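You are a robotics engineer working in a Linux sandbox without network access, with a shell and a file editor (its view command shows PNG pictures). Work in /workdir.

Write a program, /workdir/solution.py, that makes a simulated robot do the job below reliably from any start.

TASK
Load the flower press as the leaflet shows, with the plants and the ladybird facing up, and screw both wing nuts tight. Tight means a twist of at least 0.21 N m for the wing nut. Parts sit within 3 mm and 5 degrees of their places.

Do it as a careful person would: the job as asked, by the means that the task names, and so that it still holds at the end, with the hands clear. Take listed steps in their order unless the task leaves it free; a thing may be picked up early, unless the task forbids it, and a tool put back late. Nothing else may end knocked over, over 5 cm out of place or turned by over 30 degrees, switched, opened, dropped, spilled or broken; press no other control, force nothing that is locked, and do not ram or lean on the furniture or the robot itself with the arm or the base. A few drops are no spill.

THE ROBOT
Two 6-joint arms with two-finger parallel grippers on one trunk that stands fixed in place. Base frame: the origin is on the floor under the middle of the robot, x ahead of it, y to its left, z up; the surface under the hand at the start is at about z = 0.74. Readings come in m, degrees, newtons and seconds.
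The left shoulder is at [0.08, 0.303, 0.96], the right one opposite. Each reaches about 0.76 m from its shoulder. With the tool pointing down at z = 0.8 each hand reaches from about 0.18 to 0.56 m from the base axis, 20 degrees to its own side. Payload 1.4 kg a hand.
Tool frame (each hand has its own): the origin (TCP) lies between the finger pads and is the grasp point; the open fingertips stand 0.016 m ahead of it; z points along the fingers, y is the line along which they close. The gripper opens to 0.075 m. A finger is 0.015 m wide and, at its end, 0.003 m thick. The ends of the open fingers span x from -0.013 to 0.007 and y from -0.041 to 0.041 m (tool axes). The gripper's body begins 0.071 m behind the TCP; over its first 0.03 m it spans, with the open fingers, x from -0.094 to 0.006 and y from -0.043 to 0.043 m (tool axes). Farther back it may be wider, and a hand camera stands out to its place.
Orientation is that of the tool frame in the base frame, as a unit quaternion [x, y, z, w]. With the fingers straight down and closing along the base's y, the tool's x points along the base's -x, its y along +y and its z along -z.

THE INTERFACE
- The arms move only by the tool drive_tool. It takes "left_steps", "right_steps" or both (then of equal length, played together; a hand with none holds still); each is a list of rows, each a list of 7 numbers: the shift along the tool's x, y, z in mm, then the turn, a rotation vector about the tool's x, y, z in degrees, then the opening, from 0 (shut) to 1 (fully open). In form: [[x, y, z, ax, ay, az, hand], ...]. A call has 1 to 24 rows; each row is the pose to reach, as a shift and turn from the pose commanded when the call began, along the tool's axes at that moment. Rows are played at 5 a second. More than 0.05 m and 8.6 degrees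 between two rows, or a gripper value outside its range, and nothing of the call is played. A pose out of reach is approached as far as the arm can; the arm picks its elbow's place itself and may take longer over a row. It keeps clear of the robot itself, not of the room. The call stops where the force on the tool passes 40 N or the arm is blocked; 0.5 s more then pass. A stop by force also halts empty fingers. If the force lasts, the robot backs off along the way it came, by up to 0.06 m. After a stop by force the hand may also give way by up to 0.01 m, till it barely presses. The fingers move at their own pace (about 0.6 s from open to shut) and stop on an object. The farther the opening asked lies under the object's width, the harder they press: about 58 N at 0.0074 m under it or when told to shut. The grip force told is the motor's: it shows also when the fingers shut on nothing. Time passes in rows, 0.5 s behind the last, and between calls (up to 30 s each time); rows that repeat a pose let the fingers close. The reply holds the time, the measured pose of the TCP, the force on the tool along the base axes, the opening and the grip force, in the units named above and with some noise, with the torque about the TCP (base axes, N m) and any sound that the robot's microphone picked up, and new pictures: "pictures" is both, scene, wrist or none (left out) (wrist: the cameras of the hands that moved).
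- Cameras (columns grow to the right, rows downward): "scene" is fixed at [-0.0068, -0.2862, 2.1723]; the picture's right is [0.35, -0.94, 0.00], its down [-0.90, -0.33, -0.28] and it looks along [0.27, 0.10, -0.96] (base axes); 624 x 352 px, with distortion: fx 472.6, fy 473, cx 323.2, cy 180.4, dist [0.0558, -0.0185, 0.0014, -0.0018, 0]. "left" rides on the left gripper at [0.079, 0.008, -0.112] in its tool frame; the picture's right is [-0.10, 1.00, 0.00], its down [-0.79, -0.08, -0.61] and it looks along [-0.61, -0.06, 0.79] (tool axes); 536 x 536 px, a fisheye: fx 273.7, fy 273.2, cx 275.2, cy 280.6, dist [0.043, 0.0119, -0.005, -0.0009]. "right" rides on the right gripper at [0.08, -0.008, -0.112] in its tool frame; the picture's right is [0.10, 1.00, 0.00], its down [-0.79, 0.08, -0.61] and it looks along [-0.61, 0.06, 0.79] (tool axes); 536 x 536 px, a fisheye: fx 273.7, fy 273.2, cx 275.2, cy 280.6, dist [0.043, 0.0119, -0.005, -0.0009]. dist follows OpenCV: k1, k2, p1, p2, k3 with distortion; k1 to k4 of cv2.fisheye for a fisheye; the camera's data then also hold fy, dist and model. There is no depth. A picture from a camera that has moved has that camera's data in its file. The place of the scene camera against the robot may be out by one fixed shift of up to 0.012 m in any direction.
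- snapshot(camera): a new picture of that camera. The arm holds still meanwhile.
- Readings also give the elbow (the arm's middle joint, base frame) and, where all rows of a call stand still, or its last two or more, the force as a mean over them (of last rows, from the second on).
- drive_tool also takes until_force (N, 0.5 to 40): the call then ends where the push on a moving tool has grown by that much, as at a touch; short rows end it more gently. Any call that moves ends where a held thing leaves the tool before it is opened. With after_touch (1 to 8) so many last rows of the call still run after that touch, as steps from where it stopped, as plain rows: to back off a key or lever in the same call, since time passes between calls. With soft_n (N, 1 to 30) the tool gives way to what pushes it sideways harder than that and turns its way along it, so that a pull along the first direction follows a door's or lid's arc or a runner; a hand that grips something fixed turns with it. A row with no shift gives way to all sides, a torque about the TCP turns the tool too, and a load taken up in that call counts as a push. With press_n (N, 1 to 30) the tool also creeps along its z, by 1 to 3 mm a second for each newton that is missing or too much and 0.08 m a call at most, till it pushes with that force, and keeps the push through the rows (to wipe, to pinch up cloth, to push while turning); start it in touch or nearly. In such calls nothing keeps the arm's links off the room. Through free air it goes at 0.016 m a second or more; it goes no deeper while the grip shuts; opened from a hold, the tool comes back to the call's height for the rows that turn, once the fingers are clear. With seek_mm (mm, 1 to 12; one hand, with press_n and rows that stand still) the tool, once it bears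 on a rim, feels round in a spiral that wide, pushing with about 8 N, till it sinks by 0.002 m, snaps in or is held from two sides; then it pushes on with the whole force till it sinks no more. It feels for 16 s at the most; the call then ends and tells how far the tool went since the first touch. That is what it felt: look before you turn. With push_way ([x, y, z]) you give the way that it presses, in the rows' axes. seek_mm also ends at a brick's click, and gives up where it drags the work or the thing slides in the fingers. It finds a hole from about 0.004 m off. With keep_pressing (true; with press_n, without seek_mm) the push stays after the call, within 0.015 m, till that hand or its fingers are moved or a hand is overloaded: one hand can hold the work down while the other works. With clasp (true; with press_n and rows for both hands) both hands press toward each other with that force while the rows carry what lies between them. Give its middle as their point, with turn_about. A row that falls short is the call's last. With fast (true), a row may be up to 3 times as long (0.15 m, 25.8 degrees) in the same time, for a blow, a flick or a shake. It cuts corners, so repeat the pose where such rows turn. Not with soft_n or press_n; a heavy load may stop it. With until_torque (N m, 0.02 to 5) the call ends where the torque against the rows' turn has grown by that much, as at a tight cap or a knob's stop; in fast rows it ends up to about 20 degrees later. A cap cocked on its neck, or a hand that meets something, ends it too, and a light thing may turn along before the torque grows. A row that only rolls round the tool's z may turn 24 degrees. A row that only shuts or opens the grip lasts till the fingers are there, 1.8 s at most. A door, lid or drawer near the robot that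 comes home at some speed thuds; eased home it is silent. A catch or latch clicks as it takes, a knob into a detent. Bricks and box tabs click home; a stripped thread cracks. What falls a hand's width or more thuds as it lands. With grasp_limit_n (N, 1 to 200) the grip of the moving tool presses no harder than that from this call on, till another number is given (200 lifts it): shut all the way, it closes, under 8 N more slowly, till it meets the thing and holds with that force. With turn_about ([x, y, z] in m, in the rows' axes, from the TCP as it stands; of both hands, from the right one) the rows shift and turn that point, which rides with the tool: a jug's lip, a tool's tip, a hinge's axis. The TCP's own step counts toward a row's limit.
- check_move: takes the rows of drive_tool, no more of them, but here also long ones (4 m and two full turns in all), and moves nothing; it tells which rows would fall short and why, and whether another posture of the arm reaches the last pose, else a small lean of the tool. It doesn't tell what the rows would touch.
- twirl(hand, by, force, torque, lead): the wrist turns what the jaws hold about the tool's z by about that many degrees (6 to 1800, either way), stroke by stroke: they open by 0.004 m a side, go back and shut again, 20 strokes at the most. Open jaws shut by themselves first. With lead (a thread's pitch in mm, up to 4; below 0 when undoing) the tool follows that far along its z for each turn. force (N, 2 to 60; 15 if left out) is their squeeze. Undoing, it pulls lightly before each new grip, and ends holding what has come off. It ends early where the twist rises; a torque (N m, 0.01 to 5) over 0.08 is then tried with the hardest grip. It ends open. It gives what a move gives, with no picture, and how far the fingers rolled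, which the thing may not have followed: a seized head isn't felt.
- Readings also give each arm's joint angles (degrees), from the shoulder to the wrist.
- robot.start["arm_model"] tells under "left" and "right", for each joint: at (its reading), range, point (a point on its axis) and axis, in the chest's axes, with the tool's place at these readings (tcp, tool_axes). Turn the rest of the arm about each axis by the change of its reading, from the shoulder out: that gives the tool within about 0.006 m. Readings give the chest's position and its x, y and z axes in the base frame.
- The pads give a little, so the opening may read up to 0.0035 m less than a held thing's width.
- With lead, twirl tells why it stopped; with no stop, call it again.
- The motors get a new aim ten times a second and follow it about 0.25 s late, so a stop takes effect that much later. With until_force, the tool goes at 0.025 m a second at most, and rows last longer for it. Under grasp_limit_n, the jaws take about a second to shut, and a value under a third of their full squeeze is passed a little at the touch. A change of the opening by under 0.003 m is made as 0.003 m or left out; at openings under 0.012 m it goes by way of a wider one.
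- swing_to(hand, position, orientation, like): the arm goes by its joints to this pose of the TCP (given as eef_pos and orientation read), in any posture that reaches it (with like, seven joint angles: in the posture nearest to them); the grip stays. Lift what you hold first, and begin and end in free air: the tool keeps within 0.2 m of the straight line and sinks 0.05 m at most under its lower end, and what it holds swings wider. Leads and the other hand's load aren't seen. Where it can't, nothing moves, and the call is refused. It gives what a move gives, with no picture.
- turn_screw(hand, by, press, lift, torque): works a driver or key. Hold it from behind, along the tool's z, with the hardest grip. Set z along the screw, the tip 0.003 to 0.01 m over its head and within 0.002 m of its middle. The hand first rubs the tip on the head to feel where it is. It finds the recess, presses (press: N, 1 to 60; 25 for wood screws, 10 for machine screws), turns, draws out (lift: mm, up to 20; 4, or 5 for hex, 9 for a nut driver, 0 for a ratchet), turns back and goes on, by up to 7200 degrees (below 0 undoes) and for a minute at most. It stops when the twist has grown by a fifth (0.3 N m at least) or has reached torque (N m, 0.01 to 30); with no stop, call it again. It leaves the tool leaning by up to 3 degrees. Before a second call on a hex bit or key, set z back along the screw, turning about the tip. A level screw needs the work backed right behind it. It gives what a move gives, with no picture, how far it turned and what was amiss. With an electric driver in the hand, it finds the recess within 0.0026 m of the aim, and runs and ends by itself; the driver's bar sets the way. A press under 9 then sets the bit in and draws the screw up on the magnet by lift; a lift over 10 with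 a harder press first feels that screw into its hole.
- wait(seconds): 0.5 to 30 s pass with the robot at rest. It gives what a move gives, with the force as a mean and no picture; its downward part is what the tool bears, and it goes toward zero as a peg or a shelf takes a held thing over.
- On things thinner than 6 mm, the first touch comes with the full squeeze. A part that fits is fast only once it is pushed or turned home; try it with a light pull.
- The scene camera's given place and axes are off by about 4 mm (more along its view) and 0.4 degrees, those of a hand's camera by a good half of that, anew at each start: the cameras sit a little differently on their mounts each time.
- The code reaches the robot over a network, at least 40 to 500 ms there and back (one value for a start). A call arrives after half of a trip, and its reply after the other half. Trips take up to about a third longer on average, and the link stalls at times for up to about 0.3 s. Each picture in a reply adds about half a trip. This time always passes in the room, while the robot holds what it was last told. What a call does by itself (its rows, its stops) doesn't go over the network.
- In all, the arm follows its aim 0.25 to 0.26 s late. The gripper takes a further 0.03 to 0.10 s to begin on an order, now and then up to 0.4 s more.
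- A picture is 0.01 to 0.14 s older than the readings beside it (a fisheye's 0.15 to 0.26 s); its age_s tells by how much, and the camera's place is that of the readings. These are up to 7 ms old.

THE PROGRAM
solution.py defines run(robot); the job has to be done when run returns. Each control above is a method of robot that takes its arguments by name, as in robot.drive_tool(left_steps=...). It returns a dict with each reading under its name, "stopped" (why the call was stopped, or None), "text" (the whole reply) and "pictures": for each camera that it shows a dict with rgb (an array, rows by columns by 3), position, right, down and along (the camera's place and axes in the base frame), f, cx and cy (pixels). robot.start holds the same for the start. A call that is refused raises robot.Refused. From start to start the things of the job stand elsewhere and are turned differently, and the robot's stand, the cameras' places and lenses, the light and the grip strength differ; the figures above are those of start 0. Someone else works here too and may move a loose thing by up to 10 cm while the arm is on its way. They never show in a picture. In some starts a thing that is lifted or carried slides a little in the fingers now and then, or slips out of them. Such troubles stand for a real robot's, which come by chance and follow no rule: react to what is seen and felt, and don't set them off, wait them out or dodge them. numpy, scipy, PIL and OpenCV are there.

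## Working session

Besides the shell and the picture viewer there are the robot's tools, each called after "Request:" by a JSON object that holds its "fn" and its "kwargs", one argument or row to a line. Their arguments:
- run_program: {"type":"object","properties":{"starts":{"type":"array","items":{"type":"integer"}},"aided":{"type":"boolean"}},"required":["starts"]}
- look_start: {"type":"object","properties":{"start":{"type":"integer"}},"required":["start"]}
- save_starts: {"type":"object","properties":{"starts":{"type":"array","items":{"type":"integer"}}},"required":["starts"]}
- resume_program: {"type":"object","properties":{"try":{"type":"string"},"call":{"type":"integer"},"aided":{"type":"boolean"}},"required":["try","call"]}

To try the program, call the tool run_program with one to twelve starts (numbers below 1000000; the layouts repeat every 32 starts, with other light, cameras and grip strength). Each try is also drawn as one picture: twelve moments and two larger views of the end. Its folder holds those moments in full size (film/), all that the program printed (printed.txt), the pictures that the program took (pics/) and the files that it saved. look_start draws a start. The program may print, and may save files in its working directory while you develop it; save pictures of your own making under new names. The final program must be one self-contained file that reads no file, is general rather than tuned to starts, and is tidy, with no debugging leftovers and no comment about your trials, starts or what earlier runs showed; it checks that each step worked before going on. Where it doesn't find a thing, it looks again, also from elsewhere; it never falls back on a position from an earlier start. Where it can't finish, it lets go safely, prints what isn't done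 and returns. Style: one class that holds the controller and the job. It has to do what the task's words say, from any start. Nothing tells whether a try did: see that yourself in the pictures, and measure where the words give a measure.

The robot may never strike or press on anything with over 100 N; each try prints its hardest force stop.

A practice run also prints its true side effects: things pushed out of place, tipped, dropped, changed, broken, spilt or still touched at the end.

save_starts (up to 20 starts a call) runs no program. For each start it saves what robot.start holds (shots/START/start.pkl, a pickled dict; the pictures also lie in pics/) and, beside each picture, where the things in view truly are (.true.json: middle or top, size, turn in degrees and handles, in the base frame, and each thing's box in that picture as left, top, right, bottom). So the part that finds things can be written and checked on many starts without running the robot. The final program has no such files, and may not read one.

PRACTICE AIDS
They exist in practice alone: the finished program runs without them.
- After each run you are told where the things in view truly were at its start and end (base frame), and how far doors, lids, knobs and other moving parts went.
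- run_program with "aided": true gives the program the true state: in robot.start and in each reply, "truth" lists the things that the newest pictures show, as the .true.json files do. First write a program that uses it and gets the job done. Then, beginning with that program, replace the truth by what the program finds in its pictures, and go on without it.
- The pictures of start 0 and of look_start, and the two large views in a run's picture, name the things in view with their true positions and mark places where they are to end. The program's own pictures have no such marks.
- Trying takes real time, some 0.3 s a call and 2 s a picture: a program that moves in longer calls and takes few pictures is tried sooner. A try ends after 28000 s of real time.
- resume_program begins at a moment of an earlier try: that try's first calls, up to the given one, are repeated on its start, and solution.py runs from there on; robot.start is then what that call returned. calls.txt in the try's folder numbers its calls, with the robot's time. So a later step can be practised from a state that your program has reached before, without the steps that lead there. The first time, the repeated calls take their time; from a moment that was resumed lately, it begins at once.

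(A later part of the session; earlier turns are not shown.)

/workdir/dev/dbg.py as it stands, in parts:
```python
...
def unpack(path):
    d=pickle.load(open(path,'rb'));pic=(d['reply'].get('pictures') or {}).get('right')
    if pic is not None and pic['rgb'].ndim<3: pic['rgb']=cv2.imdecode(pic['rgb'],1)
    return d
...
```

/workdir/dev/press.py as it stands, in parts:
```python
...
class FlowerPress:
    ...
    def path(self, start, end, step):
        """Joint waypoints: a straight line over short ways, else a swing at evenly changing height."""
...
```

```bash
cd /workdir && cat > dev/u1.py <<'E'
import sys;sys.path.insert(0,'/workdir/dev')
from dbg import *
run=sys.argv[1]
for i in range(int(sys.argv[2]),int(sys.argv[3])+1):
    d=unpack(f'/workdir/runs/{run}/d/{i}.pkl');r=d['reply']
    print(i,[(t['name'],t['centre'],t.get('yaw'),t.get('foot_top_z')) for t in r['truth'] if t['name'] in('wing nut','flower press base') and t['centre'][2]>.744 and (t['name']!='wing nut' or t['centre'][2]>.77)])
print(r['text']);print(r.keys());print(r['truth'])
E
python dev/u1.py 038_start127 97 119
```

```text
97 [('flower press base', [0.566, -0.29, 0.762], -178.0, [0.74, 0.785]), ('wing nut', [0.498, -0.292, 0.788], -172.0, [0.779, 0.797])]
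98 [('flower press base', [0.564, -0.29, 0.762], -178.0, [0.74, 0.785]), ('wing nut', [0.496, -0.293, 0.788], 8.0, [0.779, 0.797])]
99 [('flower press base', [0.564, -0.29, 0.762], -178.0, [0.74, 0.785]), ('wing nut', [0.496, -0.293, 0.787], -151.0, [0.778, 0.796])]
100 [('flower press base', [0.565, -0.288, 0.762], -178.0, [0.74, 0.785]), ('wing nut', [0.497, -0.291, 0.787], -168.0, [0.778, 0.796])]
101 [('flower press base', [0.563, -0.288, 0.762], -178.0, [0.74, 0.785]), ('wing nut', [0.495, -0.29, 0.787], 124.0, [0.778, 0.796])]
102 [('flower press base', [0.561, -0.286, 0.762], -178.0, [0.74, 0.785]), ('wing nut', [0.493, -0.288, 0.787], 105.0, [0.778, 0.796])]
103 [('flower press base', [0.561, -0.285, 0.762], -178.0, [0.74, 0.785]), ('wing nut', [0.493, -0.287, 0.787], 31.0, [0.778, 0.796])]
104 [('flower press base', [0.567, -0.284, 0.762], -178.0, [0.74, 0.785]), ('wing nut', [0.499, -0.286, 0.787], -7.0, [0.778, 0.796])]
105 [('flower press base', [0.567, -0.284, 0.762], -178.0, [0.74, 0.785]), ('wing nut', [0.499, -0.286, 0.787], -27.0, [0.777, 0.796])]
106 [('flower press base', [0.565, -0.284, 0.762], -178.0, [0.74, 0.785]), ('wing nut', [0.497, -0.285, 0.786], -48.0, [0.777, 0.795])]
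107 [('flower press base', [0.562, -0.284, 0.762], -179.0, [0.74, 0.785]), ('wing nut', [0.494, -0.285, 0.786], -102.0, [0.777, 0.795])]
108 [('flower press base', [0.563, -0.283, 0.762], -179.0, [0.74, 0.785]), ('wing nut', [0.495, -0.284, 0.786], -122.0, [0.777, 0.795])]
109 [('flower press base', [0.565, -0.281, 0.762], 180.0, [0.74, 0.785]), ('wing nut', [0.497, -0.281, 0.786], -142.0, [0.777, 0.795])]
110 [('flower press base', [0.564, -0.281, 0.762], 180.0, [0.74, 0.785]), ('wing nut', [0.496, -0.281, 0.786], -161.0, [0.777, 0.795])]
111 [('flower press base', [0.564, -0.281, 0.762], -178.0, [0.74, 0.785]), ('wing nut', [0.496, -0.283, 0.786], -179.0, [0.777, 0.795])]
112 [('flower press base', [0.563, -0.281, 0.762], -178.0, [0.74, 0.785]), ('wing nut', [0.495, -0.283, 0.786], 160.0, [0.777, 0.795])]
113 [('flower press base', [0.564, -0.281, 0.762], -178.0, [0.74, 0.785]), ('wing nut', [0.496, -0.283, 0.786], 140.0, [0.777, 0.795])]
114 [('flower press base', [0.563, -0.281, 0.762], -179.0, [0.74, 0.785]), ('wing nut', [0.495, -0.283, 0.786], 119.0, [0.777, 0.795])]
115 [('flower press base', [0.563, -0.282, 0.762], -179.0, [0.74, 0.785]), ('wing nut', [0.495, -0.283, 0.786], 99.0, [0.777, 0.795])]
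116 [('flower press base', [0.563, -0.282, 0.762], -179.0, [0.74, 0.785]), ('wing nut', [0.495, -0.283, 0.786], 79.0, [0.777, 0.795])]
117 [('flower press base', [0.563, -0.282, 0.762], -179.0, [0.74, 0.785]), ('wing nut', [0.495, -0.283, 0.786], 59.0, [0.777, 0.795])]
118 [('flower press base', [0.561, -0.281, 0.762], -179.0, [0.74, 0.785]), ('wing nut', [0.493, -0.283, 0.786], 39.0, [0.777, 0.795])]
119 [('flower press base', [0.561, -0.281, 0.762], -179.0, [0.74, 0.785]), ('wing nut', [0.493, -0.282, 0.786], 20.0, [0.777, 0.795])]
time: 2067.8
left_eef_pos: [0.3133, 0.3585, 0.9525]
left_orientation: [-0.005, 1.0, 0.004, -0.011]
left_contact_force: [-0.4, -0.1, -0.6]
left_mean force: [0.03, 0.29, 0.17]
left_ft_torque: [-0.02, -0.01, -0.03]
left_width: 0.0749
left_grip_force: 0.1
left_joint angles: [-10.8, 8.2, 0.0, 102.3, 70.7, 90.7, -10.2]
left_elbow: [0.1163, 0.3109, 1.2211]
right_eef_pos: [0.4958, -0.2929, 0.7982]
right_orientation: [0.8, -0.589, -0.071, -0.092]
right_contact_force: [-5.0, 0.5, 1.6]
right_mean force: [-4.51, 0.18, 0.52]
right_ft_torque: [0.05, -0.04, -0.01]
right_width: 0.0435
right_grip_force: 0.1
right_joint angles: [1.3, 42.3, 0.0, 87.7, 50.1, 76.7, -106.0]
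right_elbow: [0.2582, -0.295, 1.1549]
right joints allow a turn about the tool's z of: [230.0, -10.0]
chest position: [0.0001, -0.0, 0.9601]
chest axes: [[1.0, 0.0, 0.0], [0.0, 1.0, 0.0], [0.0, 0.0, 1.0]]
dict_keys(['stopped', 'text', 'time', 'left_eef_pos', 'left_orientation', 'left_contact_force', 'left_mean force', 'left_ft_torque', 'left_width', 'left_grip_force', 'left_joint angles', 'left_elbow', 'right_eef_pos', 'right_orientation', 'right_contact_force', 'right_mean force', 'right_ft_torque', 'right_width', 'right_grip_force', 'right_joint angles', 'right_elbow', "right joints allow a turn about the tool's z of", 'chest position', 'chest axes', 'truth', 'pictures'])
[{'name': 'flower press base', 'centre': [0.561, -0.281, 0.762], 'size': [0.165, 0.054, 0.045], 'yaw': -179.0, 'tilt': 0, 'foot_top_z': [0.74, 0.785]}, {'name': 'daisy blotter', 'centre': [0.561, -0.282, 0.755], 'size': [0.165, 0.054, 0.003], 'yaw': -179.0, 'tilt': 0, 'foot_top_z': [0.754, 0.757]}, {'name': 'corrugated card', 'centre': [0.561, -0.282, 0.759], 'size': [0.165, 0.054, 0.004], 'yaw': 1.0, 'tilt': 0, 'foot_top_z': [0.757, 0.761]}, {'name': 'fern blotter', 'centre': [0.561, -0.28, 0.762], 'size': [0.165, 0.054, 0.003], 'yaw': 1.0, 'tilt': 0, 'foot_top_z': [0.761, 0.764]}, {'name': 'corrugated card', 'centre': [0.561, -0.281, 0.766], 'size': [0.165, 0.054, 0.004], 'yaw': -179.0, 'tilt': 0, 'foot_top_z': [0.764, 0.768]}, {'name': 'ladybird board', 'centre': [0.56, -0.281, 0.772], 'size': [0.165, 0.054, 0.009], 'yaw': -179.0, 'tilt': 0, 'foot_top_z': [0.768, 0.777]}, {'name': 'wing nut', 'centre': [0.42, -0.139, 0.747], 'size': [0.033, 0.014, 0.018], 'yaw': 179.0, 'tilt': 90, 'foot_top_z': [0.74, 0.754]}, {'name': 'wing nut', 'centre': [0.493, -0.282, 0.786], 'size': [0.033, 0.014, 0.018], 'yaw':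 20.0, 'tilt': 0, 'foot_top_z': [0.777, 0.795]}, {'name': 'stubby screwdriver', 'centre': [0.383, 0.271, 0.792], 'size': [0.095, 0.036, 0.033], 'yaw': 86.0, 'tilt': 83, 'foot_top_z': [0.743, 0.841], 'handles': [[0.382, 0.268, 0.818]]}, {'name': 'cross screw', 'centre': [0.383, 0.37, 0.752], 'size': [0.009, 0.009, 0.016], 'yaw': 90.0, 'tilt': 0, 'foot_top_z': [0.744, 0.76]}, {'name': 'fittings stand', 'centre': [0.383, 0.379, 0.758], 'size': [0.272, 0.049, 0.036], 'yaw': -90.0, 'tilt': 0, 'foot_top_z': [0.74, 0.776]}, {'name': 'name plate', 'centre': [0.383, 0.475, 0.762], 'size': [0.096, 0.022, 0.004], 'yaw': -90.0, 'tilt': 0, 'foot_top_z': [0.76, 0.764]}, {'name': 'drying rest', 'centre': [0.578, -0.518, 0.746], 'size': [0.106, 0.16, 0.012], 'yaw': -85.0, 'tilt': 0, 'foot_top_z': [0.74, 0.752]}, {'name': 'drying rest', 'centre': [0.581, -0.028, 0.746], 'size': [0.106, 0.25, 0.012], 'yaw': -64.0, 'tilt': 0, 'foot_top_z': [0.74, 0.752]}, {'name': 'dinosaur stand', 'centre': [0.514, 0.42, 0.748], 'size': [0.2, 0.122, 0.016], 'yaw': -90.0, 'tilt': 0, 'foot_top_z': [0.74, 0.756]}, {'name': 'tail spike piece', 'centre': [0.482, 0.185, 0.768], 'size': [0.005, 0.054, 0.048], 'yaw': 0.0, 'tilt': 0, 'foot_top_z': [0.744, 0.792]}]
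```

```bash
cd /workdir && for r in runs/037_start* runs/038_start114 runs/038_start91; do echo == $r; awk '/^> tighten/{printf "T: "} /^> tighten/{t=1} t&&/twist/{printf "%s ",$2} /^< tighten/{t=0; printf " => %.3f\n",$4} /^< run_down/{print}' $r/log.txt; done
```

```text
== runs/037_start77
T: 0.12 0.20 0.20 0.19 0.23 0.26 0.32 0.31 0.36 0.07 0.11 0.05 0.12 0.08 0.09 0.07 0.12 0.12 0.11  => 0.224
T: 0.30 0.09 0.10 0.11 0.11 0.14 0.17 0.10 0.10 0.11 0.14 0.10 0.15 0.12 0.11 0.12 0.08 0.13 0.11  => 0.050
T: 0.35 0.38 0.43  => 0.297
< run_down 388 True
T: 0.23 0.22 0.29 0.29 0.33 0.36 0.37 0.38  => 0.282
< run_down 535 True
== runs/037_start78
T: 0.12 0.10 0.08 0.09 0.11 0.08 0.07  => 0.031
T: 0.23 0.37 0.35 0.40 0.10 0.02 0.11 0.07 0.13 0.11 0.08 0.12 0.14 0.09 0.12 0.13 0.12 0.13 0.16  => 0.275
< run_down 432 True
T: 0.10 0.13 0.14 0.11 0.15 0.14 0.13 0.11 0.15 0.12 0.16 0.09 0.14 0.19 0.12 0.16 0.13 0.15 0.14  => 0.075
T: 0.09 0.08 0.13 0.11 0.12 0.15 0.13 0.14 0.12 0.11 0.14 0.15 0.12 0.12 0.11 0.18 0.15 0.13 0.10  => 0.080
T: 0.08 0.10 0.12 0.11 0.07 0.10 0.08  => 0.037
T: 0.22 0.52 0.54  => 0.449
< run_down 637 True
== runs/037_start79
T: 0.27 0.29 0.30 0.34 0.40 0.40  => 0.315
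< run_down 382 True
T: 0.25 0.29 0.31 0.36 0.35 0.38 0.42  => 0.303
< run_down 589 True
== runs/037_start80
== runs/037_start81
== runs/037_start82
== runs/037_start83
T: 0.12 0.07 0.07 0.10 0.12 0.10 0.07  => 0.000
T: 0.28 0.33 0.30 0.31 0.10 0.07 0.04 0.10 0.08 0.08 0.12 0.06 0.10 0.09 0.10 0.06 0.14 0.14 0.09  => 0.200
T: 0.11 0.11 0.16 0.12 0.09 0.14 0.13  => 0.032
T: 0.41 0.48  => 0.309
< run_down 594 True
T: 0.22 0.25 0.24 0.31 0.32 0.34 0.05 0.06 0.09 0.12 0.10 0.10 0.12 0.11 0.11 0.12 0.12 0.11 0.12  => 0.211
T: 0.30 0.47 0.09 0.10 0.10 0.11 0.10 0.09 0.13 0.08 0.11 0.06 0.09 0.07 0.11 0.03 0.06 0.11 0.14  => 0.191
T: 0.06 0.10 0.12 0.08 0.12 0.10 0.11  => 0.000
T: 0.26 0.49 0.48  => 0.370
< run_down 887 True
== runs/037_start84
T: 0.23 0.22 0.25 0.24 0.27 0.28 0.32 0.32 0.37 0.34 0.41 0.44  => 0.326
< run_down 337 True
T: 0.19 0.24 0.28 0.29 0.31 0.33 0.34 0.38 0.40 0.27 0.24 0.02 0.09 0.17 0.11 0.16 0.08 0.17 0.18  => 0.272
< run_down 586 True
== runs/037_start85
T: 0.18 0.24 0.27 0.28 0.34 0.30 0.32 0.32 0.37 0.41 0.43  => 0.312
< run_down 422 True
== runs/037_start86
== runs/038_start114
T: 0.27 0.26 0.28 0.31 0.32 0.35 0.37 0.13 0.10 0.06 0.14 0.11 0.07 0.10 0.16 0.08 0.07 0.10 0.10  => 0.264
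< run_down 395 True
T: 0.27 0.25 0.39 0.34 0.41 0.38  => 0.288
< run_down 562 True
== runs/038_start91
T: 0.26 0.30 0.31 0.34 0.33 0.35 0.35 0.40 0.42  => 0.310
< run_down 340 True
T: 0.29 0.48 0.58  => 0.377
< run_down 518 True
```

```bash
cd /workdir && for r in 037_start77 037_start78 037_start83 037_start84 038_start114; do echo == $r; grep -v "resume_command\|turn_nut" runs/$r/log.txt | awk '/^> tighten/{t=1;s="T: "} t&&/twist/{s=s $2 "(" $4 ") ";next} /^< tighten/{t=0; print last; print s; p=2; last=""; next} /^PIC/{ $3="";$4="";$6="";$7=""; if(p>0){print;p--; last=""} else last=$0}' | cut -c1-230; done
```

```text
== 037_start77
PIC 71   t905   B 410 -330 -98 n-b 0.6 -0.6 -8.3 tilt 1 miss -0.1 1.2 -2.6 TRUE dxy [-0.46 -0.34] foot -8 top 10 yaw 23.0 tilt 0 base [0.411, -0.329] -98.0
T: 0.12(26) 0.20(28) 0.20(27) 0.19(30) 0.23(26) 0.26(27) 0.32(32) 0.31(28) 0.36(28) 0.07(28) 0.11(30) 0.05(28) 0.12(30) 0.08(30) 0.09(29) 0.07(30) 0.12(28) 0.12(30) 0.11(30) 
PIC 72   t952   B 410 -330 -99 n-b 0.9 -0.9 -7.8 tilt 1 miss -2.0 0.3 -1.5 TRUE dxy [-0.64 -0.16] foot -8 top 10 yaw -31.0 tilt 0 base [0.41, -0.33] -99.0

T: 0.30(26) 0.09(28) 0.10(26) 0.11(27) 0.11(28) 0.14(28) 0.17(30) 0.10(28) 0.10(30) 0.11(29) 0.14(29) 0.10(29) 0.15(30) 0.12(28) 0.11(30) 0.12(29) 0.08(28) 0.13(30) 0.11(28) 
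PIC 73   t999   B 410 -332 -100 n-b -0.0 -0.5 -7.6 tilt 1 miss -0.3 2.6 -1.3 TRUE dxy [ 0.36 0.84] foot -8 top 10 yaw -84.0 tilt 0 base [0.409, -0.332] -99.0

T: 0.35(26) 0.38(27) 0.43(28) 
PIC 74   t1024   B 408 -332 -99 TRUE dxy [ 1.36 -0.16] foot -8 top 10 yaw -84.0 tilt 0 base [0.407, -0.331] -99.0
PIC 75   t1030   B 408 -332 -99 TRUE dxy [ 1.36 -0.16] foot -8 top 10 yaw -84.0 tilt 0 base [0.407, -0.331] -99.0
PIC 97   t1403   nut:T(1.00,83) B 401 -333 -95 n-b -0.7 -2.1 -7.0 tilt 1 miss 1.5 -1.6 0.7 TRUE dxy [-0.07 -0.26] foot -8 top 10 yaw -14.0 tilt 0 base [0.398, -0.333] -95.0 TRUE dxy [ 0.07 0.26] foot -8 top 10 yaw -79.0 tilt 0 bas
T: 0.23(28) 0.22(26) 0.29(29) 0.29(26) 0.33(29) 0.36(27) 0.37(28) 0.38(31) 
PIC 98   t1440   nut:T(0.99,78) B 399 -335 -95 TRUE dxy [ 0.93 -0.26] foot -8 top 10 yaw -27.0 tilt 0 base [0.398, -0.334] -95.0 TRUE dxy [ 0.07 -0.74] foot -8 top 10 yaw -79.0 tilt 0 base [0.398, -0.334] -95.0
PIC 99   t1445   nut:T(0.97,79) B 399 -335 -95 TRUE dxy [ 0.93 -0.26] foot -8 top 10 yaw -27.0 tilt 0 base [0.398, -0.334] -95.0 TRUE dxy [ 0.07 -0.74] foot -8 top 10 yaw -79.0 tilt 0 base [0.398, -0.334] -95.0
== 037_start78
PIC 73   t891   B 473 -267 -113 n-b -1.1 -0.9 -8.6 tilt 1 miss -1.6 -0.7 0.5 TRUE dxy [-0.43 -0.41] foot -8 top 10 yaw 179.0 tilt 0 base [0.474, -0.272] -113.0
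T: 0.12(28) 0.10(28) 0.08(29) 0.09(29) 0.11(29) 0.08(29) 0.07(30) 
PIC 74   t908   B 471 -267 -112 n-b -1.4 -1.5 -8.1 tilt 1 miss 3.5 0.8 2.1 TRUE dxy [ 0.57 -0.41] foot -8 top 10 yaw 160.0 tilt 0 base [0.471, -0.272] -113.0
PIC 75   t921   B 473 -269 -113 n-b -1.1 -1.3 -8.2 tilt 1 miss 0.1 3.0 0.1 TRUE dxy [-0.34 0.12] foot -8 top 10 yaw 159.0 tilt 0 base [0.474, -0.275] -114.0

T: 0.23(30) 0.37(28) 0.35(28) 0.40(27) 0.10(29) 0.02(27) 0.11(31) 0.07(26) 0.13(28) 0.11(31) 0.08(27) 0.12(29) 0.14(32) 0.09(27) 0.12(28) 0.13(31) 0.12(27) 0.13(30) 0.16(29) 
PIC 76   t962   B 468 -271 -113 TRUE dxy [-0.34 0.12] foot -8 top 10 yaw 112.0 tilt 0 base [0.469, -0.274] -114.0
PIC 77   t968   nut:T(0.87,54) B 468 -271 -113 TRUE dxy [-0.34 0.12] foot -8 top 10 yaw 112.0 tilt 0 base [0.469, -0.274] -114.0
PIC 99   t1295   nut:T(0.98,69) B 460 -268 -109 n-b -0.8 0.1 -9.2 tilt 0 miss 0.7 -0.9 -0.6 TRUE dxy [-0.26 0.10] foot -8 top 10 yaw -165.0 tilt 0 base [0.462, -0.273] -110.0 TRUE dxy [-0.74 -0.10] foot -8 top 10 yaw 117.0 tilt 0 
T: 0.10(29) 0.13(29) 0.14(28) 0.11(26) 0.15(30) 0.14(29) 0.13(30) 0.11(28) 0.15(30) 0.12(27) 0.16(30) 0.09(28) 0.14(31) 0.19(30) 0.12(28) 0.16(30) 0.13(27) 0.15(29) 0.14(28) 
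PIC 100   t1326   B 459 -268 -109 n-b 0.3 -0.6 -8.9 tilt 0 miss -0.9 -0.1 -0.1 TRUE dxy [ 0.74 0.10] foot -8 top 10 yaw 141.0 tilt 0 base [0.46, -0.274] -110.0 TRUE dxy [ 0.26 -0.10] foot -8 top 10 yaw 117.0 tilt 0 base [0.46, -0.
PIC 101   t1335   B 457 -268 -110 n-b -0.4 -0.3 -8.9 tilt 0 miss 1.6 -0.7 -0.5 TRUE dxy [ 0.63 -0.48] foot -8 top 10 yaw 140.0 tilt 0 base [0.457, -0.273] -111.0 TRUE dxy [ 0.37 -0.52] foot -8 top 10 yaw 116.0 tilt 0 base [0.457, 

T: 0.09(29) 0.08(28) 0.13(29) 0.11(29) 0.12(27) 0.15(28) 0.13(29) 0.14(29) 0.12(30) 0.11(29) 0.14(27) 0.15(30) 0.12(29) 0.12(30) 0.11(28) 0.18(28) 0.15(28) 0.13(29) 0.10(29) 
PIC 102   t1367   nut:T(0.91,78) B 458 -267 -110 n-b -0.3 -0.8 -8.1 tilt 1 miss -0.5 0.4 -1.5 TRUE dxy [-0.37 -0.48] foot -9 top 9 yaw 87.0 tilt 0 base [0.459, -0.271] -111.0 TRUE dxy [-0.63 -0.52] foot -8 top 10 yaw 116.0 tilt 0 

T: 0.08(27) 0.10(28) 0.12(29) 0.11(28) 0.07(28) 0.10(28) 0.08(28) 
PIC 103   t1384   nut:T(0.98,82) B 458 -266 -110 n-b 0.4 -0.6 -8.9 tilt 1 miss -0.3 -1.1 0.7 TRUE dxy [-0.37 0.52] foot -8 top 10 yaw 70.0 tilt 0 base [0.459, -0.269] -111.0 TRUE dxy [-0.63 0.48] foot -8 top 10 yaw 116.0 tilt 0 ba

T: 0.22(28) 0.52(27) 0.54(28) 
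PIC 104   t1401   nut:T(1.00,71) B 457 -266 -111 TRUE dxy [-0.47 -0.05] foot -8 top 10 yaw 69.0 tilt 0 base [0.458, -0.27] -112.0 TRUE dxy [ 0.47 0.05] foot -8 top 10 yaw 116.0 tilt 0 base [0.458, -0.27] -112.0
PIC 105   t1404   nut:T(0.97,70) B 457 -266 -110 TRUE dxy [-0.47 -0.05] foot -8 top 10 yaw 69.0 tilt 0 base [0.458, -0.27] -112.0 TRUE dxy [ 0.47 0.05] foot -8 top 10 yaw 116.0 tilt 0 base [0.458, -0.27] -112.0
== 037_start83
PIC 102   t1089   B 505 -239 -122 n-b 0.5 -0.4 -8.1 tilt 1 miss 0.6 0.1 -1.4 TRUE dxy [-0.04 -0.03] foot -8 top 10 yaw -163.0 tilt 0 base [0.506, -0.242] -123.0
T: 0.12(28) 0.07(28) 0.07(29) 0.10(27) 0.12(31) 0.10(28) 0.07(28) 
PIC 103   t1106   B 506 -239 -122 n-b -0.3 -0.6 -8.1 tilt 1 miss 1.4 0.7 0.2 TRUE dxy [-0.04 -0.03] foot -8 top 10 yaw 178.0 tilt 0 base [0.506, -0.241] -123.0
PIC 104   t1115   B 507 -238 -123 n-b -0.3 -0.6 -8.0 tilt 1 miss 1.8 0.9 -1.6 TRUE dxy [ 0.96 -0.03] foot -8 top 10 yaw 177.0 tilt 0 base [0.507, -0.242] -123.0
PIC 108   t1147   B 510 -238 -124 n-b -0.5 -0.6 -8.3 tilt 1 miss 1.9 1.1 1.7 TRUE dxy [-0.00 0.30] foot -8 top 10 yaw 175.0 tilt 0 base [0.51, -0.242] -125.0
T: 0.28(26) 0.33(28) 0.30(28) 0.31(28) 0.10(28) 0.07(28) 0.04(29) 0.10(30) 0.08(29) 0.08(30) 0.12(30) 0.06(29) 0.10(29) 0.09(27) 0.10(30) 0.06(30) 0.14(30) 0.14(28) 0.09(30) 
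PIC 109   t1180   B 510 -237 -126 n-b -0.4 -0.6 -8.3 tilt 1 miss 0.9 0.5 -1.3 TRUE dxy [ 0.03 -0.01] foot -9 top 10 yaw 119.0 tilt 0 base [0.51, -0.241] -126.0

T: 0.11(28) 0.11(28) 0.16(28) 0.12(28) 0.09(27) 0.14(29) 0.13(29) 
PIC 110   t1197   B 511 -236 -126 n-b -0.3 0.1 -7.9 tilt 1 miss 0.5 -0.5 0.5 TRUE dxy [ 0.03 -0.01] foot -8 top 10 yaw 99.0 tilt 0 base [0.513, -0.239] -126.0

T: 0.41(27) 0.48(28) 
PIC 111   t1212   B 512 -231 -127 TRUE dxy [ 0.14 0.42] foot -8 top 10 yaw 97.0 tilt 0 base [0.511, -0.239] -128.0
PIC 112   t1220   nut:T(1.00,81) B 511 -234 -127 TRUE dxy [ 0.14 0.42] foot -8 top 10 yaw 97.0 tilt 0 base [0.511, -0.239] -128.0
PIC 148   t1716   B 504 -236 -124 n-b -0.8 -2.1 -6.9 tilt 2 miss 1.0 -0.1 -0.4 TRUE dxy [ 0.03 -0.63] foot -8 top 10 yaw 178.0 tilt 0 base [0.503, -0.238] -124.0 TRUE dxy [-0.03 -0.37] foot -8 top 10 yaw 102.0 tilt 0 base [0.503, 
T: 0.22(27) 0.25(28) 0.24(26) 0.31(28) 0.32(30) 0.34(28) 0.05(31) 0.06(27) 0.09(30) 0.12(31) 0.10(28) 0.10(29) 0.12(29) 0.11(30) 0.11(29) 0.12(30) 0.12(29) 0.11(31) 0.12(28) 
PIC 149   t1746   B 504 -237 -124 n-b -1.4 -1.6 -7.3 tilt 2 miss 2.4 -0.1 0.6 TRUE dxy [ 0.03 0.37] foot -8 top 10 yaw 126.0 tilt 0 base [0.503, -0.24] -124.0 TRUE dxy [ 0.97 0.63] foot -8 top 10 yaw 102.0 tilt 0 base [0.503, -0.2

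T: 0.30(27) 0.47(27) 0.09(26) 0.10(28) 0.10(28) 0.11(29) 0.10(28) 0.09(28) 0.13(30) 0.08(29) 0.11(28) 0.06(30) 0.09(29) 0.07(29) 0.11(29) 0.03(29) 0.06(29) 0.11(30) 0.14(29) 
PIC 150   t1781   nut:T(0.96,83) B 504 -238 -124 n-b -1.5 -0.7 -7.0 tilt 1 miss 0.2 -0.6 -1.6 TRUE dxy [ 0.00 -0.30] foot -9 top 9 yaw 73.0 tilt 0 base [0.504, -0.241] -125.0 TRUE dxy [-0.00 0.30] foot -9 top 10 yaw 102.0 tilt 0 b

T: 0.06(26) 0.10(28) 0.12(28) 0.08(29) 0.12(27) 0.10(29) 0.11(29) 
PIC 151   t1798   nut:T(1.00,86) B 503 -240 -123 n-b -1.5 -0.8 -7.0 tilt 1 miss 4.1 2.7 1.6 TRUE dxy [ 0.03 -0.63] foot -8 top 10 yaw 56.0 tilt 0 base [0.503, -0.243] -124.0 TRUE dxy [-0.03 -0.37] foot -8 top 10 yaw 103.0 tilt 0 b

T: 0.26(26) 0.49(26) 0.48(27) 
PIC 152   t1819   nut:T(0.99,70) B 504 -239 -124 TRUE dxy [ 0.03 0.37] foot -8 top 10 yaw 55.0 tilt 0 base [0.505, -0.244] -124.0 TRUE dxy [-0.03 -0.37] foot -8 top 10 yaw 102.0 tilt 0 base [0.505, -0.244] -124.0
PIC 153   t1822   nut:T(0.97,69) B 505 -238 -123 TRUE dxy [ 0.03 0.37] foot -8 top 10 yaw 55.0 tilt 0 base [0.505, -0.244] -124.0 TRUE dxy [-0.03 -0.37] foot -8 top 10 yaw 102.0 tilt 0 base [0.505, -0.244] -124.0
== 037_start84
PIC 58   t809   B 502 -270 -34 n-b 1.1 0.6 -7.7 tilt 1 miss 0.4 -1.7 0.5 TRUE dxy [-0.97 -0.04] foot -8 top 10 yaw -156.0 tilt 0 base [0.5, -0.267] -33.0
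T: 0.23(25) 0.22(28) 0.25(26) 0.24(27) 0.27(29) 0.28(28) 0.32(29) 0.32(28) 0.37(31) 0.34(28) 0.41(29) 0.44(28) 
PIC 59   t841   nut:T(0.98,80) B 502 -272 -36 TRUE dxy [ 0.37 -0.03] foot -8 top 10 yaw 173.0 tilt 0 base [0.498, -0.268] -34.0
PIC 60   t848   B 501 -272 -36 TRUE dxy [ 0.37 -0.03] foot -8 top 10 yaw 173.0 tilt 0 base [0.498, -0.268] -34.0
PIC 103   t1382   B 515 -209 -119 n-b 1.0 -1.4 -7.2 tilt 1 miss -1.0 0.4 -2.1 TRUE dxy [ 0.19 -0.12] foot -8 top 10 yaw 92.0 tilt 0 base [0.508, -0.206] -116.0 TRUE dxy [-0.19 -0.88] foot -8 top 10 yaw -171.0 tilt 0 base [0.508, -
T: 0.19(29) 0.24(29) 0.28(29) 0.29(28) 0.31(28) 0.33(28) 0.34(29) 0.38(29) 0.40(29) 0.27(28) 0.24(27) 0.02(27) 0.09(27) 0.17(30) 0.11(27) 0.16(30) 0.08(27) 0.17(29) 0.18(30) 
PIC 104   t1430   nut:T(0.99,78) B 513 -210 -118 TRUE dxy [ 0.19 -0.12] foot -8 top 10 yaw 92.0 tilt 0 base [0.507, -0.208] -116.0 TRUE dxy [-0.19 0.12] foot -8 top 10 yaw -149.0 tilt 0 base [0.507, -0.208] -116.0
PIC 105   t1435   nut:T(0.86,71) B 513 -209 -118 TRUE dxy [ 0.19 -0.12] foot -8 top 10 yaw 92.0 tilt 0 base [0.507, -0.208] -116.0 TRUE dxy [-0.19 0.12] foot -8 top 10 yaw -149.0 tilt 0 base [0.507, -0.208] -116.0
== 038_start114
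PIC 66   t912   B 561 -317 7 n-b -1.0 0.8 -7.3 tilt 1 miss 0.2 -0.4 -0.6
T: 0.27(28) 0.26(28) 0.28(28) 0.31(28) 0.32(28) 0.35(29) 0.37(29) 0.13(28) 0.10(30) 0.06(28) 0.14(30) 0.11(29) 0.07(30) 0.10(28) 0.16(28) 0.08(29) 0.07(29) 0.10(29) 0.10(28) 
PIC 67   t952   B 559 -317 6
PIC 68   t957   B 559 -316 6
PIC 91   t1336   nut:T(1.00,81) B 476 -320 10 n-b 1.1 -2.0 -7.7 tilt 1 miss 1.6 0.7 0.8
T: 0.27(28) 0.25(26) 0.39(31) 0.34(31) 0.41(29) 0.38(29) 
PIC 92   t1360   nut:T(0.94,65) B 479 -321 9 n-b -0.5 -0.7 -6.7 tilt 1 miss -40.9 0.2 21.8
PIC 93   t1365   nut:T(0.96,58) B 479 -321 9
```

```bash
cd /workdir && sed -n 1,110p src/a_geometry.py; grep -h "sound\|heard" runs/0[23]*/log.txt | cut -c100-260 | sort | uniq -c | sort -rn | head
```

```text
"""Loads the flower press with the right hand and screws its two wing nuts tight.

The hand's camera finds every part. Its pictures also calibrate the arm, whose readings are
several degrees off, and every step is checked in a new picture before the next one begins.
Lengths are in metres, angles in degrees, poses are 4 x 4 matrices in the base frame.
"""
import itertools
from functools import partial
from types import SimpleNamespace

import cv2
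import numpy as np
from scipy.spatial.transform import Rotation

# The parts. A slab's frame lies in the middle of its underside, with x through both holes.
TABLE = 0.74
LENGTH, WIDTH = 0.165, 0.054
HOLE_X, HOLE_RADIUS = 0.068, 0.00375
BOLT_RADIUS, BOLT_TOP, STACK_FOOT = 0.003, 0.045, 0.014
REST_HEIGHT = 0.012
THICKNESS = {"base": 0.012, "daisy": 0.003, "fern": 0.003, "card": 0.004, "ladybird": 0.009}
LEAFLET = ("daisy", "card", "fern", "card", "ladybird")
NAMES = {"base": "press", "daisy": "daisy blotter", "fern": "fern blotter", "card": "corrugated card",
         "ladybird": "ladybird board"}
# Points of the table to look at: x, y, distance, turn of the hand, lean of the hand.
SURVEY = ((0.40, -0.30, 0.32, 0, 0), (0.44, -0.50, 0.30, -30, 10), (0.52, -0.30, 0.32, 0, 20),
          (0.46, -0.08, 0.30, 30, 10), (0.36, -0.28, 0.30, 70, 0), (0.36, -0.32, 0.30, -70, 0))
# Colours as (log R/G, log B/G) against the grey table.
COLOUR = {"base": (0.29, -0.354), "daisy": (-0.18, 0.14), "fern": (0.285, 0.04),
          "card": (0.215, -0.245), "ladybird": (0.158, -0.295)}
COLOUR_SPREAD = 0.17
# The round leaves printed on the ladybird board, with the ladybird's head toward -x.
LEAVES, LEAF_RADIUS = [(-0.04827 + 0.01986 * k, -0.0141 * (-1) ** k) for k in range(6)], 0.0056
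# A wing nut's frame lies under its hub, with x along the wings. WING is one wing's outline in x and z.
HUB_RADIUS, HUB_HEIGHT, WING_SPAN, WING_GRIP = 0.0067, 0.0082, 0.032, 0.013
WING = np.array([(6.1, 0.9), (9.8, 2.5), (16.25, 10.8), (15.85, 15.5), (14.35, 17.6), (11.3, 17.8), (9.1, 16.7),
                 (5.5, 8.3)]) / 1000
NUT_PARTS = [np.array([(HUB_RADIUS * np.cos(a), HUB_RADIUS * np.sin(a), z)
                       for a in np.arange(16) * np.pi / 8 for z in (0, HUB_HEIGHT)]),
             *(np.array([(side * x, y, z) for x, z in WING for y in (-0.00117, 0.00117)]) for side in (-1, 1))]
NUT_POINTS, NUT_MIDDLE = np.concatenate(NUT_PARTS), np.array([0, 0, 0.009])

# The right arm.
ARM_FOOT = np.array([0.06, -0.3, 0.96])
ARM_LENGTH = 0.5162
WRIST_TO_TCP = np.array([0.044, 0.0, 0.1663])
JOINT_LOW = np.array([-148.0, -88.0, 20.0, -88.0, 2.0, -118.0])
JOINT_HIGH = np.array([173.0, 118.0, 175.0, 88.0, 178.0, 118.0])
FLANGE = np.array([[0.0, 0, 1], [0, 1, 0], [-1, 0, 0]])
DOWN = np.diag([-1.0, 1, -1])
FULL_OPENING = 0.075
FINGERTIP = 0.016
TIP_CORNERS = np.array([(-0.013, 0, FINGERTIP), (0.005, 0, FINGERTIP)])
SHEET_OPENING, SHEET_SQUEEZE = 0.067, 15
NUT_OPENING, NUT_SQUEEZE = 0.046, 30
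STROKE_OPENING, STROKE_SQUEEZE = 0.044, 60
# Pressing down on a nut keeps the press from turning with it: forces in N, the twist asked for in N m.
LIGHT_PRESS, RUN_PRESS, TIGHT_PRESS, TIGHT = 4, 18, 29, 0.21
# A nut that rests on the board seems, by its shadow, to lie this much lower.
GAUGE_SINK = 0.0008
# Leaning by this much puts the wrist right over a nut, so that the arm stays still while the hand turns.
SCREW_LEAN = -15
# The joints' stiffness in N m per degree.
STIFFNESS = np.array([1.4, 1.4, 1.4, 0.7, 0.175, 0.175])


# ---------------------------------------------------------------- poses and kinematics

def rot(axis, angle):
    c, s = np.cos(np.radians(angle)), np.sin(np.radians(angle))
    if axis == "x":
        return np.array([[1, 0, 0], [0, c, -s], [0, s, c]])
    if axis == "y":
        return np.array([[c, 0, s], [0, 1, 0], [-s, 0, c]])
    return np.array([[c, -s, 0], [s, c, 0], [0, 0, 1]])


def pose(rotation=None, position=(0, 0, 0)):
    T = np.eye(4)
    if rotation is not None:
        T[:3, :3] = rotation
    T[:3, 3] = position
    return T


def shift(x=0.0, y=0.0, z=0.0):
    return pose(None, (x, y, z))


def inverse(T):
    return pose(T[:3, :3].T, -T[:3, :3].T @ T[:3, 3])


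def transform(T, points):
    return np.asarray(points) @ T[:3, :3].T + T[:3, 3]


def twist(x):
    """The pose for a rotation vector in radians followed by a shift."""
    return pose(cv2.Rodrigues(np.array(x[:3], float))[0], x[3:])


def untwist(T):
    return np.r_[Rotation.from_matrix(T[:3, :3]).as_rotvec(), T[:3, 3]]


def heading(T):
    return np.degrees(np.arctan2(T[1, 0], T[0, 0]))
```

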